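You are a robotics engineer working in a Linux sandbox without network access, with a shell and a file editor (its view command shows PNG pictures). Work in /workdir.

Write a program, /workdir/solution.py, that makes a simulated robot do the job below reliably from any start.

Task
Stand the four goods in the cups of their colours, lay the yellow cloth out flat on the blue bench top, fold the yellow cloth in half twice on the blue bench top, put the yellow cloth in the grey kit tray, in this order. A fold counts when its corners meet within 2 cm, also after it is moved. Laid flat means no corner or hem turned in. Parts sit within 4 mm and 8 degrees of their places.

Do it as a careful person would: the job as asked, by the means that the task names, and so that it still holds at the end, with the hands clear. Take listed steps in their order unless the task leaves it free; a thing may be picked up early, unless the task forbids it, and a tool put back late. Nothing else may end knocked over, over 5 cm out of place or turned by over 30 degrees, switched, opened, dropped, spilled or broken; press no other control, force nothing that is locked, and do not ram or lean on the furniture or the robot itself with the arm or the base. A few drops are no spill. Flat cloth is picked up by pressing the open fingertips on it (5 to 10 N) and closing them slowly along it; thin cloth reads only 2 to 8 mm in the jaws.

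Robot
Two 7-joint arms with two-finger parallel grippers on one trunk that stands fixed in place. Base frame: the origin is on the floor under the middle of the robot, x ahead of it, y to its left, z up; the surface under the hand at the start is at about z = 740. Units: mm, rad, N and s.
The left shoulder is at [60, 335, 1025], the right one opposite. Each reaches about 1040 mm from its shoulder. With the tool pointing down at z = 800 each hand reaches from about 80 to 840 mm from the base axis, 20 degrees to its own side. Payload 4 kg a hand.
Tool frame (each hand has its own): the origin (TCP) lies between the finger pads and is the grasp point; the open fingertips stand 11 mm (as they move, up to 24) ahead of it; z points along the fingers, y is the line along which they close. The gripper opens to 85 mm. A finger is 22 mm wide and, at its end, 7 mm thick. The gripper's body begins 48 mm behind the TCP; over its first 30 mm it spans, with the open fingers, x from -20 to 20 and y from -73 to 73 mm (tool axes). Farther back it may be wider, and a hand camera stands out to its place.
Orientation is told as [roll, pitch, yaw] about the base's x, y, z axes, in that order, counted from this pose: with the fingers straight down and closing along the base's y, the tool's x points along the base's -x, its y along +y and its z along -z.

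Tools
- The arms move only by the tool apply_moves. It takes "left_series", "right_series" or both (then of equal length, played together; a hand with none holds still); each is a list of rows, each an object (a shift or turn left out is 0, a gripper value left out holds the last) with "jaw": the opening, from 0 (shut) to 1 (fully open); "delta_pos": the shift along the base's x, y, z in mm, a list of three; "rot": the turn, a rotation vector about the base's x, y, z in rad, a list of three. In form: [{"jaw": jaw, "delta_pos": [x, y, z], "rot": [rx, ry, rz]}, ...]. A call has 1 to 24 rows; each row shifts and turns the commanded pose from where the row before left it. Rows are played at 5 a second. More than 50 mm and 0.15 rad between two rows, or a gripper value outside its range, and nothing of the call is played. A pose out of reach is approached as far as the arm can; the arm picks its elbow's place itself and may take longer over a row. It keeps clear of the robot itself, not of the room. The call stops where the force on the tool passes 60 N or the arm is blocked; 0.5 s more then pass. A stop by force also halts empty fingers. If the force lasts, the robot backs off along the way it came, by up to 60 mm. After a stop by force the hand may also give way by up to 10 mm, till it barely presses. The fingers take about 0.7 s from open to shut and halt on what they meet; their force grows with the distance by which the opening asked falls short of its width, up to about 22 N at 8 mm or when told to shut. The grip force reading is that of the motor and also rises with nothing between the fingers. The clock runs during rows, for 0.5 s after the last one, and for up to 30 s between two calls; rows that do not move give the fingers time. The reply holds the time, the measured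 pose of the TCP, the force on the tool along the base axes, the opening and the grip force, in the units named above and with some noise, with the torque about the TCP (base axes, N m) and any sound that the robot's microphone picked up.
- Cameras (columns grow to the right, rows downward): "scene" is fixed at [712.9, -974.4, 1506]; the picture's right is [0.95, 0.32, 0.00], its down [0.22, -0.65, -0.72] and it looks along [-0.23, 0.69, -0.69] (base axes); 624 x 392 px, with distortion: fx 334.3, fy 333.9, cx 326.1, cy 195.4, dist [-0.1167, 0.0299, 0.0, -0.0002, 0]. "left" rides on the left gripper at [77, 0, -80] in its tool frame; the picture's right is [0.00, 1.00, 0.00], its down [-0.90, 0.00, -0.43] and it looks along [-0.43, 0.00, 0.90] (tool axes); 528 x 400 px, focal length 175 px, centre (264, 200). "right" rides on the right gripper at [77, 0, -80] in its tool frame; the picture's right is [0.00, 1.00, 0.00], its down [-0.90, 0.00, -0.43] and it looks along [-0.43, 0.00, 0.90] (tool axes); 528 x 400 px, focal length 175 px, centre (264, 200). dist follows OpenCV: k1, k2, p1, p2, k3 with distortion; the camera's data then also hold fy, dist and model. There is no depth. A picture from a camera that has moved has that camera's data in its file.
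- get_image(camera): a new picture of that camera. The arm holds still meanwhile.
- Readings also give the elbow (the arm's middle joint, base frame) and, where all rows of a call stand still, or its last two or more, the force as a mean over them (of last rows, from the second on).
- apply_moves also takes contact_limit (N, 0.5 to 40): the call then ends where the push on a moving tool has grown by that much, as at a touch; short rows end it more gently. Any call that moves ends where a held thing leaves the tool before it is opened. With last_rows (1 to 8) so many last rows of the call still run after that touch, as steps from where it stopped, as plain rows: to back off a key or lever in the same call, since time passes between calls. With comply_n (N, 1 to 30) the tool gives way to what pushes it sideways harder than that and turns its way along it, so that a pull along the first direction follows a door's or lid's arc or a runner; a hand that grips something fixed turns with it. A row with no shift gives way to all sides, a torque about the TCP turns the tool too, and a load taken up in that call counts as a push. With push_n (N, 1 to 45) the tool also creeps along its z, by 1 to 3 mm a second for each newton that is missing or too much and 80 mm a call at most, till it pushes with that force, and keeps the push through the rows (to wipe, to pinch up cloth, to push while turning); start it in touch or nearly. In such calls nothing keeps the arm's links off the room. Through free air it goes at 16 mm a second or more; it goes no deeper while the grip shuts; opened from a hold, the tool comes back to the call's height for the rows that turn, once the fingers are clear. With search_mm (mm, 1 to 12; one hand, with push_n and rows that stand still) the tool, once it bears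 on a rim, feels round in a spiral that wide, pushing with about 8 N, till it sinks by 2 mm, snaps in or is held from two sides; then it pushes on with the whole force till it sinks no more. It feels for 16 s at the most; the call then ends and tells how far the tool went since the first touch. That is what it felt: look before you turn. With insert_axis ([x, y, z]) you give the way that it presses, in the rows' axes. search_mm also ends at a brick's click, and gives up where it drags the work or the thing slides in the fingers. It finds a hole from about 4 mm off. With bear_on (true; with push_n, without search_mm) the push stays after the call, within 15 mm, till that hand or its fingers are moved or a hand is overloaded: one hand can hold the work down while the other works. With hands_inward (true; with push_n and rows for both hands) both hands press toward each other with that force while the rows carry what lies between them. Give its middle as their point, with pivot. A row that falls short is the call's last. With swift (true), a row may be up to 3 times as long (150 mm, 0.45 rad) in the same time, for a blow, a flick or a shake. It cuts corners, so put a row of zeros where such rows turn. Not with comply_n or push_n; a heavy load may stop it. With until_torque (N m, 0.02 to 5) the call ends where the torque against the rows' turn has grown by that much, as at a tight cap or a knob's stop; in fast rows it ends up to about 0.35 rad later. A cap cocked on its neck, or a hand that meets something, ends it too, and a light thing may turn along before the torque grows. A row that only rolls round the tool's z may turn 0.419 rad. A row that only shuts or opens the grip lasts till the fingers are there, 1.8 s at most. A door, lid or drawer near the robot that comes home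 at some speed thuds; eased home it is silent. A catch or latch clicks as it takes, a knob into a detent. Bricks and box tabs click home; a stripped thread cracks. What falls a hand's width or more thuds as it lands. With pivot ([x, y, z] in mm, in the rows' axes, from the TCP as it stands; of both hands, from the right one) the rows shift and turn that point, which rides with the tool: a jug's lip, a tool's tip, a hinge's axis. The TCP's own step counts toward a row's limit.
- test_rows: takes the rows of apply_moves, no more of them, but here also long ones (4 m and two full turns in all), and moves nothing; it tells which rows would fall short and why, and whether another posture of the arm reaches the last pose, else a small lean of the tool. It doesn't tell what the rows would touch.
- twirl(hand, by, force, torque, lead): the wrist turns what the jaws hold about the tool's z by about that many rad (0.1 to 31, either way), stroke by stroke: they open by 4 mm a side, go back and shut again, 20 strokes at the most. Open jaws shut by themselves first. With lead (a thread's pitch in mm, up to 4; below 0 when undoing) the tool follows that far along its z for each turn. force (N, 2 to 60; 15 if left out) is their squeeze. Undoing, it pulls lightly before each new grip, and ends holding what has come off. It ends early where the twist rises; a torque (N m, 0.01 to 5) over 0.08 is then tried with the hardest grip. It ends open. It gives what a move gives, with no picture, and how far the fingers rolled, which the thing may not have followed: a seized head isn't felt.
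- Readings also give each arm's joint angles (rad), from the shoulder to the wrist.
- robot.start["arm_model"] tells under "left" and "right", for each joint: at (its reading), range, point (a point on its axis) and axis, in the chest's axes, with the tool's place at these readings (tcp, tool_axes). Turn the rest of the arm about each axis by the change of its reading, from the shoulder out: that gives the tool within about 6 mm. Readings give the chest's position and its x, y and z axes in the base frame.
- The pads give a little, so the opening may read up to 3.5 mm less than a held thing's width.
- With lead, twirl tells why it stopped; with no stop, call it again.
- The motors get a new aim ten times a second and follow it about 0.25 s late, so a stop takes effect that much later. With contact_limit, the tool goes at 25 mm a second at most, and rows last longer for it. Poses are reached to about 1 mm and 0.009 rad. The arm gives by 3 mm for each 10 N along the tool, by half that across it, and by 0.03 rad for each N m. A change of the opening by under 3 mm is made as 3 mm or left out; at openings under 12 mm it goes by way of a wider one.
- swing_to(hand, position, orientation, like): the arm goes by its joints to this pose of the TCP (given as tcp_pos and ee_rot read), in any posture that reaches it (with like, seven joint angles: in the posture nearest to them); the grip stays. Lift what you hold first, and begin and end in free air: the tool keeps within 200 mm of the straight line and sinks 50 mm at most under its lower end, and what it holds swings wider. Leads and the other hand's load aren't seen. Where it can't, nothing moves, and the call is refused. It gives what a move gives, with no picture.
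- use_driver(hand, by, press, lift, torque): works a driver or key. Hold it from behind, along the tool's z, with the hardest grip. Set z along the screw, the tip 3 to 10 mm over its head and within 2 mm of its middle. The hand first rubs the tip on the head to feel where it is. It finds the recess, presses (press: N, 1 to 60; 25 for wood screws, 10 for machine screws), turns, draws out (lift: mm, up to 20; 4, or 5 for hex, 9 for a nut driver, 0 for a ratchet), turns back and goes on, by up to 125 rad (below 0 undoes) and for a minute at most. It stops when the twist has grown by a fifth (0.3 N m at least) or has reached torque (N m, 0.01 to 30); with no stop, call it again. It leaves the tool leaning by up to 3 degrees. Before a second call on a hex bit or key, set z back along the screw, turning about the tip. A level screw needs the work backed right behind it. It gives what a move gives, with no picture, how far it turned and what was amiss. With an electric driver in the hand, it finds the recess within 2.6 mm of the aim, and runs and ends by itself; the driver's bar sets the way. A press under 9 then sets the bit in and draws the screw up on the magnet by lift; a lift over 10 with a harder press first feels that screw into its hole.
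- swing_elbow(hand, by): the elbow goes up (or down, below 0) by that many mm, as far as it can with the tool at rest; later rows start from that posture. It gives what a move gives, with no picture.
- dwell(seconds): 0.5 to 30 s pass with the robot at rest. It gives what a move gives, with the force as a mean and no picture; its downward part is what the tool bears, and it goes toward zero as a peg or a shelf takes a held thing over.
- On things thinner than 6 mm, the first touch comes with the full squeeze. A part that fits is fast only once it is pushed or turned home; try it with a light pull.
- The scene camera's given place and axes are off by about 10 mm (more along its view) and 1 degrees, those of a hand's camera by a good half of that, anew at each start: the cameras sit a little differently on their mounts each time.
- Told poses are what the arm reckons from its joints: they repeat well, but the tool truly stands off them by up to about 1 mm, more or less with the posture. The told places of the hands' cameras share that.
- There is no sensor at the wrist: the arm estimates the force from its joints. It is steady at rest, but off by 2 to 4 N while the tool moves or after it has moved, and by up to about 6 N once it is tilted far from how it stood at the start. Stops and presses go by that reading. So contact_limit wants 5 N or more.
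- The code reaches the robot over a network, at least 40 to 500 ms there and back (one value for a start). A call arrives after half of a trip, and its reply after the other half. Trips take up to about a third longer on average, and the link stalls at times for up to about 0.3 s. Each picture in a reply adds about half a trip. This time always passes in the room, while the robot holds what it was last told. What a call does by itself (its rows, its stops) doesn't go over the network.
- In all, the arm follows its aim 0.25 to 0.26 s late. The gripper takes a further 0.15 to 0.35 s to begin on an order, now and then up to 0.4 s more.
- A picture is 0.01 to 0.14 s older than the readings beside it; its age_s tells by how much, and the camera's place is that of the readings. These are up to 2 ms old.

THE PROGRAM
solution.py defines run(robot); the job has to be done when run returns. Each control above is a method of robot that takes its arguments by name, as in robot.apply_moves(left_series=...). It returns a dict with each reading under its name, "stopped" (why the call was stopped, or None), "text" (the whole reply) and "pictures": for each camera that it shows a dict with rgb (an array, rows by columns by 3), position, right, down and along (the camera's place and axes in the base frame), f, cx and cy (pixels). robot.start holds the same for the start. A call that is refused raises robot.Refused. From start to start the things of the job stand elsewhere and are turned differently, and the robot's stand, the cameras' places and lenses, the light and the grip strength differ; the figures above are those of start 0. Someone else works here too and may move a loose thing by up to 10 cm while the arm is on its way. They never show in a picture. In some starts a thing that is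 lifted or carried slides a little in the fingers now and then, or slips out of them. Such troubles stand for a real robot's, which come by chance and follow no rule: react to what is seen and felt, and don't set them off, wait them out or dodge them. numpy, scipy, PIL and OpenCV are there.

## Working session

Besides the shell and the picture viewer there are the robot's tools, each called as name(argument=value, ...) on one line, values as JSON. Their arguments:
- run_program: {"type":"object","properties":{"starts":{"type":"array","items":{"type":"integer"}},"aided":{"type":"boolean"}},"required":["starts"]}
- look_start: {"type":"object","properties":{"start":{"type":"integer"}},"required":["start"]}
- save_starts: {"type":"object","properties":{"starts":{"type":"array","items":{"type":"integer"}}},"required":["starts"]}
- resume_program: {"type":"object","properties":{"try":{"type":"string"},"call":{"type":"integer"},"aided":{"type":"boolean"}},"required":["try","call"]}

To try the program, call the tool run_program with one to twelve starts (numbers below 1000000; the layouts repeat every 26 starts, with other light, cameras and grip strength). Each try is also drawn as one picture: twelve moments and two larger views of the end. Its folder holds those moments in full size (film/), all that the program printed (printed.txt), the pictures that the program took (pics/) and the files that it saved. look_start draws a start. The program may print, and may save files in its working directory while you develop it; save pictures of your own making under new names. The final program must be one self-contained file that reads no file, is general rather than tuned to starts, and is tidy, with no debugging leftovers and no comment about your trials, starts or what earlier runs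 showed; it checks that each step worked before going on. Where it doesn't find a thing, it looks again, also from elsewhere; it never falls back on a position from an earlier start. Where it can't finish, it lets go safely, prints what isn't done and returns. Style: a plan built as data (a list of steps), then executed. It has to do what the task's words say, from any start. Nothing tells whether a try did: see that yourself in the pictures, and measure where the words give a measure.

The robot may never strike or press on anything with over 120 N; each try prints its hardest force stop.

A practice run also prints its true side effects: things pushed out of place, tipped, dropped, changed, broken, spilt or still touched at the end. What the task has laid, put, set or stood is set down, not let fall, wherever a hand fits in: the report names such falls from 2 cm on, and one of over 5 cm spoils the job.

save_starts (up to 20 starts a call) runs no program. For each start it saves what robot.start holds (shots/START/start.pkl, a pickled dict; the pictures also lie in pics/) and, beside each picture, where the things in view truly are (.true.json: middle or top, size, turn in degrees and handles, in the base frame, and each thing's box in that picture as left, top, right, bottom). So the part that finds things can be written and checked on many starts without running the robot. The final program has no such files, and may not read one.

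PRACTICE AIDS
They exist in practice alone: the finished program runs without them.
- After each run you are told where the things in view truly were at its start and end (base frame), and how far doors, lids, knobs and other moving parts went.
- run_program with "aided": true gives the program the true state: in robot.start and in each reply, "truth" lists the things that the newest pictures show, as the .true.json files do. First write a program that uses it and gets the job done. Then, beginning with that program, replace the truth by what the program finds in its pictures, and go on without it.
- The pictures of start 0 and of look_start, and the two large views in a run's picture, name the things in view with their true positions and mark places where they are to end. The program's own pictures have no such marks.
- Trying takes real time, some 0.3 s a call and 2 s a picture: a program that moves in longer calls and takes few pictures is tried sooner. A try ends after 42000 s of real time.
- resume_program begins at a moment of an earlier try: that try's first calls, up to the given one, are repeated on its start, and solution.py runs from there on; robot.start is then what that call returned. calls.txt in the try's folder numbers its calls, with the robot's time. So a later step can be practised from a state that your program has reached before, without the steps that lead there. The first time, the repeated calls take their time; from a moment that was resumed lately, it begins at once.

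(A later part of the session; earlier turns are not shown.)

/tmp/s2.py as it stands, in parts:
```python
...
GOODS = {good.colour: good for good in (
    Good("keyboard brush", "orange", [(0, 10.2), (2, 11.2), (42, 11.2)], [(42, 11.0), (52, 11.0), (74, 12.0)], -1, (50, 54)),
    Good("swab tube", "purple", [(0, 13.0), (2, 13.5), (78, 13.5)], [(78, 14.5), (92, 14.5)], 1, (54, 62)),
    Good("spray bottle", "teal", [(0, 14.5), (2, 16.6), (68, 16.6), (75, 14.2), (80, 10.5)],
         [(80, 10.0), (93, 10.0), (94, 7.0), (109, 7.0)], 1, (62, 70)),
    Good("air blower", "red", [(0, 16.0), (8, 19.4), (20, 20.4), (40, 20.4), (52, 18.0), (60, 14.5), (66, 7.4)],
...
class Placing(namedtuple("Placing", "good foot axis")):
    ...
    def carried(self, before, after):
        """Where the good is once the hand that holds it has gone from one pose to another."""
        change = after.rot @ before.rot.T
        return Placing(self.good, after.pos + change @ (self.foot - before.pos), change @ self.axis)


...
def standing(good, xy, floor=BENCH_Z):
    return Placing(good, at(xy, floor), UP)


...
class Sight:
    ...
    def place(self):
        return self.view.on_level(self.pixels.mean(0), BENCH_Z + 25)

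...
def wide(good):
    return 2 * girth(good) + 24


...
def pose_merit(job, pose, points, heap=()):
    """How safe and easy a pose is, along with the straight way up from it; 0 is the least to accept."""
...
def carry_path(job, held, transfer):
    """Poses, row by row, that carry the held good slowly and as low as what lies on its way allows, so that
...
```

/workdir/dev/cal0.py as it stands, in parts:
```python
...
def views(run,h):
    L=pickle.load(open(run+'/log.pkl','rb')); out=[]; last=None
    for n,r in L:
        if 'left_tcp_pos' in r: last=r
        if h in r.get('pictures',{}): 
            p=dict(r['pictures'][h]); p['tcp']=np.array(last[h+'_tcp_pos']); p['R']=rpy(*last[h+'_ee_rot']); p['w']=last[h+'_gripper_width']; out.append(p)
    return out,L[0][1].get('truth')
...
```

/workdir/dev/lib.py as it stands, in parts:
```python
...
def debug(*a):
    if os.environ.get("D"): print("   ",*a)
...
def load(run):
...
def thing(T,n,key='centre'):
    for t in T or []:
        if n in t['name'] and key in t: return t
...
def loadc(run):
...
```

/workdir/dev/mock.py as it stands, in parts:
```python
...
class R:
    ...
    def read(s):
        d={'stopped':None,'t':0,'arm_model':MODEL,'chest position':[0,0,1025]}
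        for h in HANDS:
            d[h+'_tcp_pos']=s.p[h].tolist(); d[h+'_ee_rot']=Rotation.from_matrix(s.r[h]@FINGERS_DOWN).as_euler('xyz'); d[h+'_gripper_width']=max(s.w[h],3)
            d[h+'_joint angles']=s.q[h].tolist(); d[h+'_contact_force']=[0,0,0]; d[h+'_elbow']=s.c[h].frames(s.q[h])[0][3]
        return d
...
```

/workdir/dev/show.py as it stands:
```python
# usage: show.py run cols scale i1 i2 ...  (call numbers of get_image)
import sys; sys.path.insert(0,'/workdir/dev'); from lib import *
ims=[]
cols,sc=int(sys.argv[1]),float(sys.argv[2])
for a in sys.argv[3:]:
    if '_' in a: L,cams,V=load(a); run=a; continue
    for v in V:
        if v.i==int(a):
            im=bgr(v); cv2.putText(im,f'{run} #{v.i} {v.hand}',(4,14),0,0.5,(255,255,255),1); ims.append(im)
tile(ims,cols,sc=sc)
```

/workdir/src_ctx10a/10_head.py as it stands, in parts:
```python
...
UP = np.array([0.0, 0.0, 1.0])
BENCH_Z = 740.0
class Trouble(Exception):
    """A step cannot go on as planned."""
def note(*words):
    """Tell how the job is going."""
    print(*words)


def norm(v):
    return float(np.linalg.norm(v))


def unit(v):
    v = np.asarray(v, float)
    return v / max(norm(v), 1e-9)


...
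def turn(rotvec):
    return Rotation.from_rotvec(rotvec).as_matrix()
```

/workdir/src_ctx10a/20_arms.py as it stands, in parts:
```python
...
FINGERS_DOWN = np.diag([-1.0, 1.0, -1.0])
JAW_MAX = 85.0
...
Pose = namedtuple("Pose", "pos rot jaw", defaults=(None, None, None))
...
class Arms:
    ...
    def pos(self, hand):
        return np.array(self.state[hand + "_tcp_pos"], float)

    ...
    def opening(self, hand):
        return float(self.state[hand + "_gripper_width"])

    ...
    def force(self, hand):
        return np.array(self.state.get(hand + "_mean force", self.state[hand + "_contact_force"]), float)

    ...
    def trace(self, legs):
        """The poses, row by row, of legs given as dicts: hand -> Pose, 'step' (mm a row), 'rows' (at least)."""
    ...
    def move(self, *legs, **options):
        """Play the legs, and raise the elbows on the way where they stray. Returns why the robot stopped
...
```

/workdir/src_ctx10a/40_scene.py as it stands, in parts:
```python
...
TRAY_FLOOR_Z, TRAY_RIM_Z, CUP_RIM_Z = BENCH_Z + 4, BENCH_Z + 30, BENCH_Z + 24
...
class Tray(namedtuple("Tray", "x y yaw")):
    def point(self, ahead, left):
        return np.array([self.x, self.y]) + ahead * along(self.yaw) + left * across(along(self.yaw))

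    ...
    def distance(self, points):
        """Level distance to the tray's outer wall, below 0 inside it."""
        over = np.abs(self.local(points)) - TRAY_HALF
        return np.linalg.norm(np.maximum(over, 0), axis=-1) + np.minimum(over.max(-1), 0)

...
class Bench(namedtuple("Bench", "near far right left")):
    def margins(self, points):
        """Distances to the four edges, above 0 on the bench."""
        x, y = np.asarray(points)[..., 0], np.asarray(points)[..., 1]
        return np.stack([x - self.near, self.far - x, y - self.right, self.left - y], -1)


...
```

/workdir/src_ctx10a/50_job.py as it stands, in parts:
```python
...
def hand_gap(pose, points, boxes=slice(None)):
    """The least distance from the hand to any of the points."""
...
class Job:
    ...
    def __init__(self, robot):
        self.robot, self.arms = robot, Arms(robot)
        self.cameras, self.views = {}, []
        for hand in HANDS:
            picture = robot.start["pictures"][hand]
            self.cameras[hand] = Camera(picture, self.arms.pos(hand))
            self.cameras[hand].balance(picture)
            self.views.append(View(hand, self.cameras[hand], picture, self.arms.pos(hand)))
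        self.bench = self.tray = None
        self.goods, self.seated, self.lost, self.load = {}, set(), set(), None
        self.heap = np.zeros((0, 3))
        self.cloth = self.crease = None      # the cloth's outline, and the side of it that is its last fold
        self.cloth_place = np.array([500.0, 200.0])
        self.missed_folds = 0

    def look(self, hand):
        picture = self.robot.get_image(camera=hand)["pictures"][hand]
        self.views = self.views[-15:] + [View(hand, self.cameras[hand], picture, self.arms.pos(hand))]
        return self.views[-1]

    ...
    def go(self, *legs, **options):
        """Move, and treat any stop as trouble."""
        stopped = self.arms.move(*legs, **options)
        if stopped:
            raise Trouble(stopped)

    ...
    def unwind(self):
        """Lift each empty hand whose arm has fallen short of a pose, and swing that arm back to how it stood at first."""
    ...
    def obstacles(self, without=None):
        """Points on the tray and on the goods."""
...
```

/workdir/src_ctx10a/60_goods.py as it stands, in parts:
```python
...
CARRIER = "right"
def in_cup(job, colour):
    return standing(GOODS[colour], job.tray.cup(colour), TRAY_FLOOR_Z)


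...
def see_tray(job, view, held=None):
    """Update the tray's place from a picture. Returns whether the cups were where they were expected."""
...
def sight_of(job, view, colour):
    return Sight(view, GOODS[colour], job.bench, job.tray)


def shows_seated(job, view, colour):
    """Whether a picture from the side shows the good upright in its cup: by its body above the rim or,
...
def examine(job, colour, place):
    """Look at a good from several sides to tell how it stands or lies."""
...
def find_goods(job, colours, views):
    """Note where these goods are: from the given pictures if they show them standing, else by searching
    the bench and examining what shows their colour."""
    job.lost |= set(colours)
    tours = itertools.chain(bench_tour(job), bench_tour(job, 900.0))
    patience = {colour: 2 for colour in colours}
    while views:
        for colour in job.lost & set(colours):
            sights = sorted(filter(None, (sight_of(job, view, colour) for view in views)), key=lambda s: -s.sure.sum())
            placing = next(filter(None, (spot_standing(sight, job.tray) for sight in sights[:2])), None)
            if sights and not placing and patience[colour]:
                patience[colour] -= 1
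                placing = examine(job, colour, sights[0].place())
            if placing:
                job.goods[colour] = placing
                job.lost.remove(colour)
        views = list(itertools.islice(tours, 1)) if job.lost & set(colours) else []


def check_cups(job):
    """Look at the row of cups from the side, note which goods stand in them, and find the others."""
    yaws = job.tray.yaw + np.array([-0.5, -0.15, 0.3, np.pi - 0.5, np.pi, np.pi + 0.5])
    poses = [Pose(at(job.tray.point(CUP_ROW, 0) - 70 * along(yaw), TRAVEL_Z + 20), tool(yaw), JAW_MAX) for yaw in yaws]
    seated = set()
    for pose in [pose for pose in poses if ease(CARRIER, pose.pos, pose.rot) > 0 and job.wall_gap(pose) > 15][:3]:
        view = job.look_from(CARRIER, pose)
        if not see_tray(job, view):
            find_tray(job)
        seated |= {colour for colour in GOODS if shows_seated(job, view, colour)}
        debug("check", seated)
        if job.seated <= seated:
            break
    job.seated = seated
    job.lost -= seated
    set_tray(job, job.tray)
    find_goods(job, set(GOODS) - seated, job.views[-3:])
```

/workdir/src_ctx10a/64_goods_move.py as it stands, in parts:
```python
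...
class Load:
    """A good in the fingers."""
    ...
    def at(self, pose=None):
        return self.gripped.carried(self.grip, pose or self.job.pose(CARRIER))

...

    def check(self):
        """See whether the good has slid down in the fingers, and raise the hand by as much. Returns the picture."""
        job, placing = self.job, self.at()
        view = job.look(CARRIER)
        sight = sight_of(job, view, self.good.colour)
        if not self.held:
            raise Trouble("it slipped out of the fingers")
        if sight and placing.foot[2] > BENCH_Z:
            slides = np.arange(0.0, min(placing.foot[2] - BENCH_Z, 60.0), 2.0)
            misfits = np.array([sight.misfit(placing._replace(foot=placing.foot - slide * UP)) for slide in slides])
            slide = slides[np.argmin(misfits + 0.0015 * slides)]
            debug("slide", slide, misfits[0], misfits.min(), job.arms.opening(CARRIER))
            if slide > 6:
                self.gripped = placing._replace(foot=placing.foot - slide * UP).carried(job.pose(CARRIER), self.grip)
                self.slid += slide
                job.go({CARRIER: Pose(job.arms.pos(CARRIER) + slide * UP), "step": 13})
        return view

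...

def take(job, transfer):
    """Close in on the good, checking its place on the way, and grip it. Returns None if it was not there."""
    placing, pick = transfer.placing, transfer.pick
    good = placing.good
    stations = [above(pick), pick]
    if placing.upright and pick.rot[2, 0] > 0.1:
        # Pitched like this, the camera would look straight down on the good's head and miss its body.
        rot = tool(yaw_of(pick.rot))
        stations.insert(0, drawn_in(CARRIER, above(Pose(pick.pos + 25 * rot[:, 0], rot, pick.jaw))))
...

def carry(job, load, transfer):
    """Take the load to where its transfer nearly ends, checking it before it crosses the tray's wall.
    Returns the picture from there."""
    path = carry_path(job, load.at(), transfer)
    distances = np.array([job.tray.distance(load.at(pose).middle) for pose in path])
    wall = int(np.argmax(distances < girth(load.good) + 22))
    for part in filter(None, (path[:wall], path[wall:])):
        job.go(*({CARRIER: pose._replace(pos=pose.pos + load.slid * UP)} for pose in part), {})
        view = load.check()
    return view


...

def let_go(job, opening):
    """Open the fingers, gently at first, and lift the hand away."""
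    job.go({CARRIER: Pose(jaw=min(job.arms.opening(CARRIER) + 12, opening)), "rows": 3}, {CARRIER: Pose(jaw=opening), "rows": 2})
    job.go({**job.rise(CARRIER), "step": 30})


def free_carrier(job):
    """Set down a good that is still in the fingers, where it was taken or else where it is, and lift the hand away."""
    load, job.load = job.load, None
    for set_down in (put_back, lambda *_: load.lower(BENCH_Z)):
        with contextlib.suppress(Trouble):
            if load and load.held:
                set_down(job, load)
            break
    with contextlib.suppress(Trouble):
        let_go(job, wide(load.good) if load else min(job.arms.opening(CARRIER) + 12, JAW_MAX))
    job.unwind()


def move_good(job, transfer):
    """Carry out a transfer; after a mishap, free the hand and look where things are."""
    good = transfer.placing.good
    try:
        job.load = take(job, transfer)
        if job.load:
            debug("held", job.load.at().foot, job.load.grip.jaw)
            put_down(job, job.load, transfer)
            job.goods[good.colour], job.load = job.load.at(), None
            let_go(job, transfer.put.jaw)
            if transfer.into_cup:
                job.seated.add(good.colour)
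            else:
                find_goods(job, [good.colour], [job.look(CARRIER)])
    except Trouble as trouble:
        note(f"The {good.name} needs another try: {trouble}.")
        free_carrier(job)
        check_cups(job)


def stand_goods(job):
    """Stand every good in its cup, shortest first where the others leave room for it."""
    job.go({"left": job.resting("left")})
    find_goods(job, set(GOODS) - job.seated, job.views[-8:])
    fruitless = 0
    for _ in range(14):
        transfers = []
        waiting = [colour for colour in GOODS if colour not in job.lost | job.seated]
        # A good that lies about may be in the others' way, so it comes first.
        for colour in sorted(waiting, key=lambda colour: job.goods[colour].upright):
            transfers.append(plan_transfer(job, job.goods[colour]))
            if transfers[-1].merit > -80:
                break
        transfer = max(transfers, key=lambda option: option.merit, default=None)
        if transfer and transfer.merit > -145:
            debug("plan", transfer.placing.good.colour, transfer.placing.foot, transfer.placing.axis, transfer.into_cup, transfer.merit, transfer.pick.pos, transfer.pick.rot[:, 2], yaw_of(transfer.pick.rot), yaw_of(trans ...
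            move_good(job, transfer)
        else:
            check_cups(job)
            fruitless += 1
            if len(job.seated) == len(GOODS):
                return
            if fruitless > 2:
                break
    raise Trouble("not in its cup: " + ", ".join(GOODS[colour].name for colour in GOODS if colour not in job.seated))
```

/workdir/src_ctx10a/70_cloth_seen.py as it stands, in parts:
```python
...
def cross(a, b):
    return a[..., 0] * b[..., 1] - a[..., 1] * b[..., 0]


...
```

```bash
cd /workdir && python - <<'EOF'
import pickle
for s,n,r in ((85,'blower',range(69,80)),(87,'swab',range(35,48))):
    L=pickle.load(open(f'/workdir/runs/048_start{s}/log.pkl','rb'))
    for i in r:
        e=L[i]; print(s,i,e[0][:5],e[1].get('right_tcp_pos'),[(t['centre'],t['tilt']) for t in e[1].get('truth') or [] if n in t['name']])
EOF
sed -n '/does not go/,/Done: stand/p' runs/048_start80/dbg.txt | grep "plan\|##\|reach\|examined" | cut -c1-190;  grep -n -B9 -m1 "does not go into" runs/048_start80/dbg.txt | cut -c1-150; python dev/show.py 3 0.9 048_start85 73 75 048_start87 38 40
```

```text
85 69 apply [713.1, 14.9, 807.7] [([713.0, 16.0, 796.0], 0)]
85 70 get_i None [([713.0, 16.0, 796.0], 0)]
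85 71 apply [713.0, 14.8, 807.7] [([714.0, 16.0, 796.0], 0)]
85 72 apply [672.7, -45.7, 851.6] [([673.0, -45.0, 840.0], 0)]
85 73 get_i None [([673.0, -45.0, 840.0], 0)]
85 74 apply [641.9, -227.1, 851.2] [([643.0, -226.0, 839.0], 0)]
85 75 get_i None [([643.0, -226.0, 839.0], 0)]
85 76 apply [720.9, -219.6, 845.7] [([721.0, -219.0, 834.0], 0)]
85 77 apply [721.1, -219.5, 833.7] [([722.0, -219.0, 822.0], 0)]
85 78 apply [721.6, -219.5, 833.7] [([722.0, -219.0, 822.0], 0)]
85 79 apply [720.1, -225.4, 833.7] [([721.0, -224.0, 822.0], 0)]
87 35 get_i None [([441.0, -121.0, 786.0], 0)]
87 36 apply [440.9, -122.1, 794.1] [([441.0, -121.0, 786.0], 0)]
87 37 apply [453.1, -197.5, 837.9] [([453.0, -197.0, 830.0], 0)]
87 38 get_i None [([453.0, -197.0, 830.0], 0)]
87 39 apply [491.6, -422.3, 838.4] [([492.0, -422.0, 831.0], 0)]
87 40 get_i None [([492.0, -422.0, 831.0], 0)]
87 41 apply [570.6, -426.5, 839.2] [([568.0, -424.0, 791.0], 4)]
87 42 apply [570.6, -426.2, 838.8] [([569.0, -424.0, 791.0], 3)]
87 43 apply [509.6, -283.2, 943.6] [([508.0, -282.0, 896.0], 3)]
87 44 apply [471.8, -192.9, 944.6] [([523.0, -211.0, 754.0], 90)]
87 45 apply [471.9, -193.2, 944.5] [([522.0, -213.0, 754.0], 90)]
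87 46 apply [471.9, -193.2, 944.5] [([522.0, -213.0, 754.0], 90)]
87 47 apply [508.8, -312.1, 894.6] [([522.0, -213.0, 754.0], 90)]
## The swab tube needs another try: it does not go into its cup.
    plan purple [ 543.11 -364.    744.  ] [0. 0. 1.] True 3.69 [ 543.11 -364.    798.  ] [ 0.  0. -1.] -0.91 -1.52
    plan purple [545.19 -17.23 740.  ] [0. 0. 1.] True 5.60 [545.19 -17.23 794.  ] [ 0.  0. -1.] -0.87 -1.52
    plan teal [706.74  -2.54 740.  ] [0. 0. 1.] True 2.10 [706.74  -2.54 802.  ] [-0.13  0.63 -0.76] -1.38 -4.44
75 t158.3 swing_elbow {'hand': 'right', 'by': 200.0} r[688, 3, 895] w57.2 F[0, -1, -1] e-211  right hand out of reach, approached as far as the arm can: row 1
77 t161.3 swing_elbow {'hand': 'right', 'by': 200.0} r[707, -4, 897] w57.2 F[0, 1, 0] e-279  right hand out of reach, approached as far as the arm can: row 1
84 t173.4 swing_elbow {'hand': 'right', 'by': 200.0} r[618, -130, 846] w32.0 F[1, 1, -3] e-158  right hand out of reach, approached as far as the arm can: row 1
## The spray bottle needs another try: stopped in row 2 (right hand): the held thing left the tool; the commanded pose is now the measured one.
87 t177.6 swing_elbow {'hand': 'right', 'by': 200.0} r[611, -140, 847] w12.0 F[1, 0, -2] e-158  right hand out of reach, approached as far as the arm can: row 1
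    plan teal [706.36  -4.02 740.  ] [0. 0. 1.] True 2.10 [706.36  -4.02 802.  ] [-0.12  0.63 -0.76] -1.38 -4.44
96 t197.3 swing_elbow {'hand': 'right', 'by': 200.0} r[506, -38, 890] w85.2 F[1, 0, -2] e-241  right hand out of reach, approached as far as the arm can: row 1
    examined [528.57 -38.52 756.38] [-1.   -0.06  0.03]
    plan teal [528.57 -38.52 756.38] [-1.   -0.06  0.03] False -26.17 [461.73 -42.49 783.93] [ 0.72  0.04 -0.7 ] 0.06 -0.89
104 t213.6 swing_elbow {'hand': 'right', 'by': 200.0} r[461, -42, 912] w57.2 F[1, 0, -1] e-174  right hand out of reach, approached as far as the arm can: row 1
112 t227.8 swing_elbow {'hand': 'right', 'by': 200.0} r[497, -52, 853] w31.2 F[0, 0, -2] e-284  right hand out of reach, approached as far as the arm can: row 1
113 t229.9 mv8  r[510, -55, 852] w30.8 F[0, 0, -2] e-347  right hand out of reach, approached as far as the arm can: row 7 (row 7: joint 5, 7 at its end (1 is at the shoulder); short by 3.0 
## The spray bottle needs another try: right hand out of reach, approached as far as the arm can.
115 t232.1 swing_elbow {'hand': 'right', 'by': 200.0} r[510, -54, 873] w30.8 F[0, -1, -3] e-348  right hand out of reach, approached as far as the arm can: row 1
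117 t235.6 swing_elbow {'hand': 'right', 'by': 200.0} r[502, -53, 953] w30.8 F[0, -1, -3] e-303  right hand out of reach, approached as far as the arm can: row 1
119 t240.2 swing_elbow {'hand': 'right', 'by': 200.0} r[481, -48, 953] w30.8 F[0, 1, -3] e-217  right hand out of reach, approached as far as the arm can: row 1
121 t243.4 swing_elbow {'hand': 'right', 'by': 200.0} r[472, -46, 953] w30.8 F[0, 1, -3] e-161  right hand out of reach, approached as far as the arm can: row 1
123 t246.3 swing_elbow {'hand': 'right', 'by': 200.0} r[468, -45, 953] w30.8 F[0, 0, -3] e-131  right hand out of reach, approached as far as the arm can: row 1
125 t249.1 swing_elbow {'hand': 'right', 'by': 200.0} r[464, -44, 953] w30.8 F[1, -2, -3] e-103  right hand out of reach, approached as far as the arm can: row 1
128 t255.0 swing_elbow {'hand': 'right', 'by': 200.0} r[462, -44, 839] w12.0 F[0, 1, -3] e-81  right hand out of reach, approached as far as the arm can: row 1
134 t269.3 swing_elbow {'hand': 'right', 'by': 200.0} r[506, -197, 1006] w58.0 F[1, 0, -3] e-281  right hand out of reach, approached as far as the arm can: row 1
    examined [532.27 -91.28 756.77] [-1.   -0.05  0.  ]
    plan teal [532.27 -91.28 756.77] [-1.   -0.05  0.  ] False -26.02 [469.74 -94.31 778.9 ] [ 0.72  0.03 -0.7 ] 0.05 -0.96
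144 t290.8 swing_elbow {'hand': 'right', 'by': 200.0} r[473, -93, 910] w58.0 F[0, 0, -3] e-187  right hand out of reach, approached as far as the arm can: row 1
152 t306.6 swing_elbow {'hand': 'right', 'by': 200.0} r[508, -98, 846] w32.5 F[0, 0, -2] e-342  right hand out of reach, approached as far as the arm can: row 1
153 t308.0 mv3  r[512, -97, 847] w32.5 F[0, 0, -2] e-380  right hand out of reach, approached as far as the arm can: row 3 (row 3: joint 5, 7 at its end (1 is at the shoulder); short by 4.0 
## The spray bottle needs another try: right hand out of reach, approached as far as the arm can.
155 t310.1 swing_elbow {'hand': 'right', 'by': 200.0} r[511, -97, 867] w32.5 F[0, 0, -1] e-380  right hand out of reach, approached as far as the arm can: row 1
158 t317.9 swing_elbow {'hand': 'right', 'by': 200.0} r[471, -94, 947] w32.5 F[0, 0, -2] e-130  right hand out of reach, approached as far as the arm can: row 1
166 t341.0 swing_elbow {'hand': 'right', 'by': 200.0} r[506, -197, 1006] w56.8 F[0, 0, -1] e-282  right hand out of reach, approached as far as the arm can: row 1
    examined [532.19 -93.8  756.42] [-1.   -0.05  0.01]
    plan teal [532.19 -93.8  756.42] [-1.   -0.05  0.01] False -26.04 [469.22 -97.24 779.13] [ 0.72  0.04 -0.7 ] 0.05 -0.96
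176 t359.6 swing_elbow {'hand': 'right', 'by': 200.0} r[473, -97, 910] w56.8 F[0, 0, -2] e-121  right hand out of reach, approached as far as the arm can: row 1
180 t366.3 swing_elbow {'hand': 'right', 'by': 200.0} r[469, -97, 909] w56.8 F[0, -1, -2] e-101  right hand out of reach, approached as far as the arm can: row 1
182 t369.3 swing_elbow {'hand': 'right', 'by': 200.0} r[469, -98, 866] w56.8 F[0, 0, 0] e-98  right hand out of reach, approached as far as the arm can: row 1
187 t377.6 swing_elbow {'hand': 'right', 'by': 200.0} r[469, -97, 835] w31.6 F[-1, 0, -2] e-96  right hand out of reach, approached as far as the arm can: row 1
189 t379.9 swing_elbow {'hand': 'right', 'by': 200.0} r[469, -97, 847] w31.6 F[0, 1, -2] e-100  right hand out of reach, approached as far as the arm can: row 1
195 t392.4 swing_elbow {'hand': 'right', 'by': 200.0} r[539, -103, 827] w57.6 F[-1, 0, 0] e-336  right hand out of reach, approached as far as the arm can: row 1
    plan teal [525.95 -83.59 740.  ] [0. 0. 1.] True 3.20 [525.95 -83.59 806.  ] [ 0.  0. -1.] -0.96 -1.24
    plan red [ 716.45 -241.59  740.  ] [0. 0. 1.] True -2.26 [ 716.45 -241.59  790.  ] [-0.1   0.47 -0.88] -4.51 -1.22
213 t425.1 swing_elbow {'hand': 'right', 'by': 200.0} r[679, -231, 900] w64.3 F[1, 0, 0] e-286  right hand out of reach, approached as far as the arm can: row 1
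215 t428.6 swing_elbow {'hand': 'right', 'by': 200.0} r[703, -237, 899] w64.3 F[1, 0, 0] e-330  right hand out of reach, approached as far as the arm can: row 1
## Done: stand the four goods in their cups.
56-    slide 44.00 1.23 0.55 28.10
57-40 t72.3 mv4  r[542, -380, 883] w28.1 F[0, 1, -2] e-389 
58-    tray [ 514.65 -294.79    0.  ] [ 515.39 -294.99    0.  ]
59-41 t75.1 mv9  r[621, -376, 876] w28.1 F[1, 0, -2] e-387 
60-42 t77.1 mv8 {'contact_limit': 6.0} r[621, -376, 858] w27.6 F[0, -1, -2] e-389 stopped in row 6 (right hand): the force on the tool changed by as m
61-43 t78.4 mv5 {'contact_limit': 6.0} r[622, -376, 858] w27.6 F[0, -1, -2] e-389 stopped in row 3 (right hand): the force on the tool changed by as m
62-    gap 15.67 [-0.5 -0.8 -2. ]
63-44 t95.8 mv3 {'push_n': 6.0, 'search_mm': 5.0, 'insert_axis': [0.0, 0.0, -1.0]} r[619, -382, 858] w27.6 F[2, 0, 3] e-393 
64-    searched 15.81
65:## The swab tube needs another try: it does not go into its cup.
```

View /workdir/view/a.png

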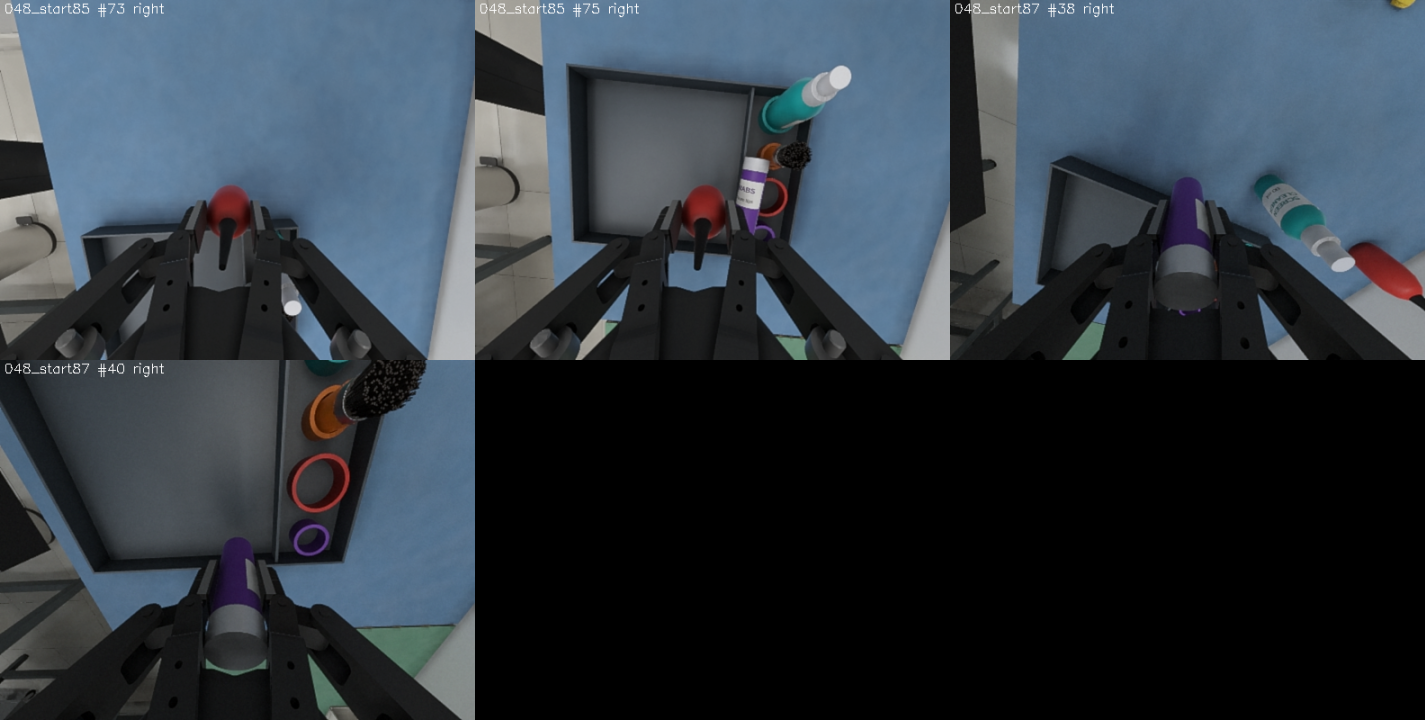

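```bash
cd /workdir && ls runs/048_start85; sed -n '/plan purple/,/plan teal/p' runs/048_start85/dbg.txt | grep -v get_image | cut -c1-140 | head -24;  python - <<'EOF'
import pickle
for s,n,r in ((85,'swab',range(34,46)),(80,'swab',range(36,46))):
    L=pickle.load(open(f'/workdir/runs/048_start{s}/log.pkl','rb'))
    for i in r:
        e=L[i]
        if e[0][0]!='g': print(s,i,e[0][:5],e[1].get('right_tcp_pos'),e[1].get('right_gripper_width'),[(t['centre'],t['tilt']) for t in e[1].get('truth') or [] if n in t['name']])
EOF
```

```text
calls.txt
dbg.txt
film
film.png
job.pkl
log.pkl
pics
printed.txt
solution.py
    plan purple [618.79  78.05 740.  ] [0. 0. 1.] True 4.10 [618.79  78.05 794.  ] [-0.1   0.28 -0.96] -1.21 -1.16
30 t50.4 mv10  r[610, 102, 896] w51.4 F[-2, -2, -1] e-100 
    seen [618.99  77.95 740.  ] 0.00
32 t52.3 mv5  r[619, 78, 899] w51.4 F[-2, -1, -2] e-182 
    seen [619.46  77.48 740.  ] 0.00
34 t54.5 mv7  r[619, 78, 794] w51.4 F[-1, 1, -1] e-181 
    seen [619.36  78.22 740.  ] 0.03
36 t56.7 mv4  r[619, 78, 794] w30.8 F[-1, 0, -2] e-181 
    held [618.71  77.97 740.  ] 30.80
    carry 784.00 [618.64  77.95] [ 647.18 -307.87] 13.07
37 t60.6 mv16  r[629, -51, 838] w30.8 F[-3, -2, -2] e-264 
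    slide 0.00 0.02 0.02 30.80
39 t65.6 mv21  r[648, -309, 838] w27.6 F[-2, -1, 1] e-409 
    slide 44.00 1.51 0.63 27.60
41 t67.2 mv4  r[648, -309, 882] w27.6 F[-3, -1, -2] e-406 
    tray [ 614.59 -195.83   -0.  ] [ 614.68 -195.17   -0.  ]
42 t69.7 mv9  r[720, -277, 876] w27.6 F[-2, 0, 0] e-373 
43 t71.9 mv8 {'contact_limit': 6.0} r[720, -277, 836] w27.6 F[-3, -1, 1] e-376 
    gap -6.25 [-2.6 -1.4  1.3]
44 t74.3 mv5  r[721, -277, 836] w36.4 F[-2, -1, 2] e-376 
45 t75.6 mv3  r[721, -277, 900] w36.4 F[-2, -2, -2] e-370 
    plan teal [860.72 -47.65 740.  ] [0. 0. 1.] True 2.10 [860.72 -47.65 802.  ] [ 0.43  0.48 -0.76] -2.31 -1.53
    plan purple [ 786.46 -222.83  784.28] [-0.76  0.64 -0.1 ] False -52.50 [ 753.86 -199.84  796.25] [ 0.13  0.15 -0.98] -3.82 -1.50
99 t179.6 mv13  r[755, -200, 902] w51.1 F[-3, -2, -1] e-251 
85 34 apply [618.8, 77.7, 793.7] 51.4 [([619.0, 79.0, 786.0], 0)]
85 36 apply [618.7, 77.7, 793.7] 30.8 [([619.0, 78.0, 786.0], 0)]
85 37 apply [629.2, -51.3, 837.5] 30.8 [([629.0, -51.0, 830.0], 0)]
85 39 apply [648.2, -308.8, 838.5] 27.6 [([642.0, -293.0, 816.0], 2)]
85 41 apply [648.1, -309.0, 881.9] 27.6 [([642.0, -293.0, 860.0], 2)]
85 42 apply [720.4, -276.8, 875.5] 27.6 [([714.0, -261.0, 853.0], 2)]
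85 43 apply [720.5, -277.1, 835.5] 27.6 [([714.0, -261.0, 814.0], 2)]
85 44 apply [720.6, -277.0, 835.8] 36.4 [([694.0, -218.0, 777.0], 92)]
85 45 apply [720.6, -276.6, 900.1] 36.4 [([694.0, -218.0, 777.0], 92)]
80 36 apply [551.8, -149.9, 837.7] 30.4 [([551.0, -149.0, 830.0], 0)]
80 38 apply [541.6, -380.2, 838.6] 28.1 [([543.0, -365.0, 791.0], 3)]
80 40 apply [542.0, -380.3, 882.8] 28.1 [([543.0, -365.0, 835.0], 3)]
80 41 apply [621.0, -375.6, 875.7] 28.1 [([622.0, -361.0, 828.0], 3)]
80 42 apply [621.2, -375.8, 858.1] 27.6 [([622.0, -361.0, 810.0], 2)]
80 43 apply [621.5, -375.8, 858.0] 27.6 [([622.0, -361.0, 810.0], 2)]
80 44 apply [619.4, -381.6, 858.1] 27.6 [([620.0, -366.0, 810.0], 2)]
80 45 apply [589.4, -225.5, 984.0] 27.6 [([585.0, -211.0, 936.0], 2)]
```

```bash
cd /workdir && python - <<'EOF'
import re
p='src/64_goods_move.py'; s=open(p).read()
a=s.index('    def check(self):'); b=s.index('def take(job, transfer):')
s=s[:a]+'''    def locate(self, view):
        """Find from a picture how the good has slid in the fingers, down and along the pads.
        Returns by how much it has sunk, and whether it still sits well."""
        placing, here = self.at(), self.job.pose(CARRIER)
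        sight = sight_of(self.job, view, self.good.colour)
        if not sight or sight.misfit(placing) < 0.06:
            return 0.0, True
        sideways = unit(np.cross(here.rot[:, 1], UP))
        options = []
        for down, aside in itertools.product(np.arange(0.0, np.clip(placing.foot[2] - BENCH_Z, 1, 60), 2.0), np.arange(-18.0, 19, 6)):
            moved = placing._replace(foot=placing.foot - down * UP + aside * sideways)
            options.append((sight.misfit(moved) + 0.0015 * down + 0.008 * abs(aside), down, aside, moved))
        misfit, down, aside, moved = min(options, key=lambda option: option[0])
        debug("slide", down, aside, sight.misfit(placing), misfit, here.jaw)
        if down <= 6 and not aside:
            return 0.0, misfit < 0.3
        self.gripped = moved.carried(here, self.grip)
        self.slid += down
        return down, misfit < 0.3 and self.slid < 20 and not aside

    def check(self):
        """Look at the good in the fingers, and raise the hand by as much as it has sunk. Returns the picture."""
        job = self.job
        view = job.look(CARRIER)
        if not self.held:
            raise Trouble("it slipped out of the fingers")
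        sunk, sits_well = self.locate(view)
        if sunk:
            job.go({CARRIER: Pose(job.arms.pos(CARRIER) + sunk * UP), "step": 13})
        if not sits_well:
            raise Trouble("it slid in the fingers")
        return view

    def lower(self, floor):
        """Lower the good until it bears on something. Returns how far above the floor it then seems to be."""
        def gap():
            return self.at().cloud()[:, 2].min() - floor

        for _ in range(3):
            before = gap()
            touched = self.job.arms.move({CARRIER: Pose(self.job.arms.pos(CARRIER) - UP * (before + 6 + self.slid)), "step": 5},
                                         contact_limit=6.0)
            if not self.held:
                raise Trouble("it slipped out of the fingers")
            if gap() < 3 or not touched or before - gap() < 1.5:
                break
        return gap()


'''+s[b:]
a=s.index('def carry(job, load, transfer):'); b=s.index('def let_go(job, opening):')
s=s[:a]+'''def carry(job, load, path):
    """Take the load through the poses of a path. Where it would push the tray if it slid down, it is checked
    at short intervals. Returns the last picture."""
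    points, slid = job.obstacles(load.good.colour)[:, :2], load.slid
    risky = [np.linalg.norm(points[:, None] - load.at(pose).cloud()[::5, :2], axis=2).min() < 7 for pose in path]
    part = []
    for index, pose in enumerate(path, 1):
        part.append({CARRIER: pose._replace(pos=pose.pos + (load.slid - slid) * UP)})
        if index == len(path) or risky[index] and len(part) > 1:
            job.go(*part, {})
            view, part = load.check(), []
    return view


def put_down(job, load, transfer):
    """Carry the load to where the transfer ends and set it down there."""
    view = carry(job, load, carry_path(job, load.at(), transfer))
    if not transfer.into_cup:
        load.lower(BENCH_Z)
        return
    if not see_tray(job, view, load.at()):
        raise Trouble("the cups are not where they were")
    here = job.pose(CARRIER)
    rot = turn(np.cross(load.at().axis, UP)) @ here.rot
    shift = in_cup(job, load.good.colour).point(34.0) - load.at(Pose(here.pos, rot)).foot
    legs = [{CARRIER: Pose(here.pos + at(shift, max(shift[2], 0.0)), rot), "step": 13}]
    carry(job, load, job.arms.trace(legs)[CARRIER][1:])
    gap = load.lower(TRAY_FLOOR_Z)
    debug("gap", gap, job.arms.force(CARRIER))
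    if 7 < gap < 30:
        job.arms.move({CARRIER: Pose(), "rows": 3}, push_n=6.0, search_mm=5.0, insert_axis=[0.0, 0.0, -1.0])
        gap = load.at().foot[2] - TRAY_FLOOR_Z
        debug("searched", gap)
    if gap > 15:
        raise Trouble("it does not go into its cup")


def set_aside(job, load):
    """Set a good that is still in the fingers down on the nearest bare place, on the bench or in the tray's bay."""
    load.locate(job.look(CARRIER))
    here, cloud = job.pose(CARRIER), load.at().cloud()
    points = np.concatenate([job.obstacles(load.good.colour), job.heap])
    high = here.pos + UP * max(TRAY_RIM_Z + 12 - cloud[:, 2].min(), 0.0)
    shifts = np.stack(np.meshgrid(*[np.arange(-150.0, 151, 10)] * 2, [0.0]), -1).reshape(-1, 3)

    def is_free(shift):
        low = here._replace(pos=here.pos + shift - UP * (cloud[:, 2].min() - TRAY_FLOOR_Z), jaw=wide(load.good))
        return (np.linalg.norm(points[:, None, :2] - (cloud[::5] + shift)[:, :2], axis=2).min() > 16
                and job.bench.margins(cloud + shift).min() > 35 and pose_merit(job, low, points) >= 0
                and all(hand_gap(here._replace(pos=high + share * shift), points) > 1 for share in (0.25, 0.5, 0.75)))

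    shift = next(filter(is_free, sorted(shifts, key=norm)), np.zeros(3))
    debug("aside", shift)
    if shift.any():
        job.go({CARRIER: Pose(high), "step": 13}, {CARRIER: Pose(high + shift), "step": 13}, {})
    load.lower(TRAY_FLOOR_Z if job.tray.distance(load.at().middle) < 0 else BENCH_Z)


'''+s[b:]
a=s.index('def free_carrier(job):'); b=s.index('def stand_goods(job):')
s=s[:a]+'''def free_carrier(job):
    """Set down a good that is still in the fingers, aside or else where it is, and lift the hand away."""
    load, job.load = job.load, None
    for set_down in (set_aside, lambda *_: load.lower(BENCH_Z)):
        with contextlib.suppress(Trouble):
            if load and load.held:
                set_down(job, load)
            break
    with contextlib.suppress(Trouble):
        let_go(job, wide(load.good) if load else min(job.arms.opening(CARRIER) + 12, JAW_MAX))
    job.unwind()


def move_good(job, transfer):
    """Carry out a transfer; after a mishap, free the hand and look where things are."""
    good = transfer.placing.good
    try:
        job.load = take(job, transfer)
        if job.load:
            debug("held", job.load.at().foot, job.load.grip.jaw)
            put_down(job, job.load, transfer)
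            job.goods[good.colour], job.load = job.load.at(), None
            let_go(job, transfer.put.jaw)
            view = job.look(CARRIER)
            if not transfer.into_cup:
                find_goods(job, [good.colour], [view])
            elif shows_seated(job, view, good.colour):
                job.seated.add(good.colour)
            else:
                raise Trouble("it is not seen in its cup")
    except Trouble as trouble:
        note(f"The {good.name} needs another try: {trouble}.")
        free_carrier(job)
        job.views.clear()
        job.upset.add(good.colour)
        check_cups(job)


'''+s[b:]
open(p,'w').write(s)
p='src/60_goods.py'; s=open(p).read()
s=s.replace('''    the bench and examining what shows their colour."""''','''    the bench and examining what shows their colour. A good that may have fallen is always examined, since
    it can look upright from its foot's side."""''')
s=s.replace('''            if sights and not placing and patience[colour]:
                patience[colour] -= 1
                placing = examine(job, colour, sights[0].place())
            if placing:
                job.goods[colour] = placing
                job.lost.remove(colour)
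''','''            if sights and patience[colour] and (colour in job.upset or not placing):
                patience[colour] -= 1
                placing = examine(job, colour, sights[0].place())
            if placing:
                job.goods[colour] = placing
                job.lost.remove(colour)
                job.upset.discard(colour)
''')
s=s.replace('''    job.lost -= seated
''','''    job.lost -= seated
    job.upset -= seated
''')
open(p,'w').write(s)
p='src/50_job.py'; s=open(p).read()
s=s.replace('''        self.goods, self.seated, self.lost, self.load = {}, set(), set(), None
''','''        self.goods, self.load = {}, None
        self.seated, self.lost, self.upset = set(), set(), set()    # colours of goods
''')
open(p,'w').write(s)
EOF
cat > dev/t53.py <<'EOF'
# offline: Load.locate on recorded pictures; shows_seated after release can't be tested (no picture)
import sys; sys.path.insert(0,'/workdir/dev'); from lib import *
class J: pass
for run,col,ig,iv in (('048_start85','purple',36,40),('048_start80','purple',35,39),('048_start87','purple',36,40),('048_start82','teal',47,49),('048_start85','red',71,75)):
    L,cams,V,b,t=loadc(run); j=J(); j.bench,j.tray=b,t
    def P(s): return Pose(np.array(s['right_tcp_pos']),Rotation.from_euler('xyz',s['right_ee_rot']).as_matrix()@FINGERS_DOWN,s['right_gripper_width'])
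    s0=L[ig][1]; j.pose=lambda h:P(s0); tr=thing(s0['truth'],col)
    ld=Load(j,standing(GOODS[col],tr['centre'])); v=[v for v in V if v.i==iv][0]; j.pose=lambda h:P(v.state)
    t0=time.time(); r=ld.locate(v); print(run,r,ld.at().point(GOODS[col].head[-1][0]/2),thing(v.truth,col)['centre'],'%.1fs'%(time.time()-t0))
EOF
D=1 python dev/t53.py; grep -h "slide" runs/048_start*/dbg.txt runs/027_start*/dbg.txt | awk '{print $2,$3}' | sort -k2 -n | uniq -c | tail -22
```

```text
    slide 44.0 0.0 1.518552036199095 1.0688409090909092 27.6
048_start85 (np.float64(44.0), np.False_) [ 648.52 -308.44  786.8 ] [642.0, -293.0, 816.0] 0.2s
    slide 40.0 -18.0 1.2500666126042632 0.22268131868131874 28.1
048_start80 (np.float64(40.0), np.False_) [ 540.44 -362.28  790.3 ] [543.0, -365.0, 791.0] 0.1s
048_start87 (0.0, True) [ 492.33 -421.52  830.29] [492.0, -422.0, 831.0] 0.0s
048_start82 (0.0, True) [ 596.95 -187.69  838.3 ] [597.0, -187.0, 838.0] 0.0s
048_start85 (0.0, True) [ 642.49 -225.63  839.5 ] [643.0, -226.0, 839.0] 0.0s
      6 0.00 0.03
      2 2.00 0.03
      4 4.00 0.03
      9 0.00 0.04
      1 2.00 0.04
      4 4.00 0.04
      1 8.00 0.04
     14 0.00 0.05
      1 2.00 0.05
      1 4.00 0.05
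      1 6.00 0.05
     10 0.00 0.06
      2 0.00 0.07
      4 0.00 0.08
      1 0.00 0.09
      1 0.00 0.10
      1 34.00 0.37
      1 26.00 0.41
      1 44.00 0.77
      1 44.00 0.80
      1 44.00 1.23
      1 44.00 1.51
```

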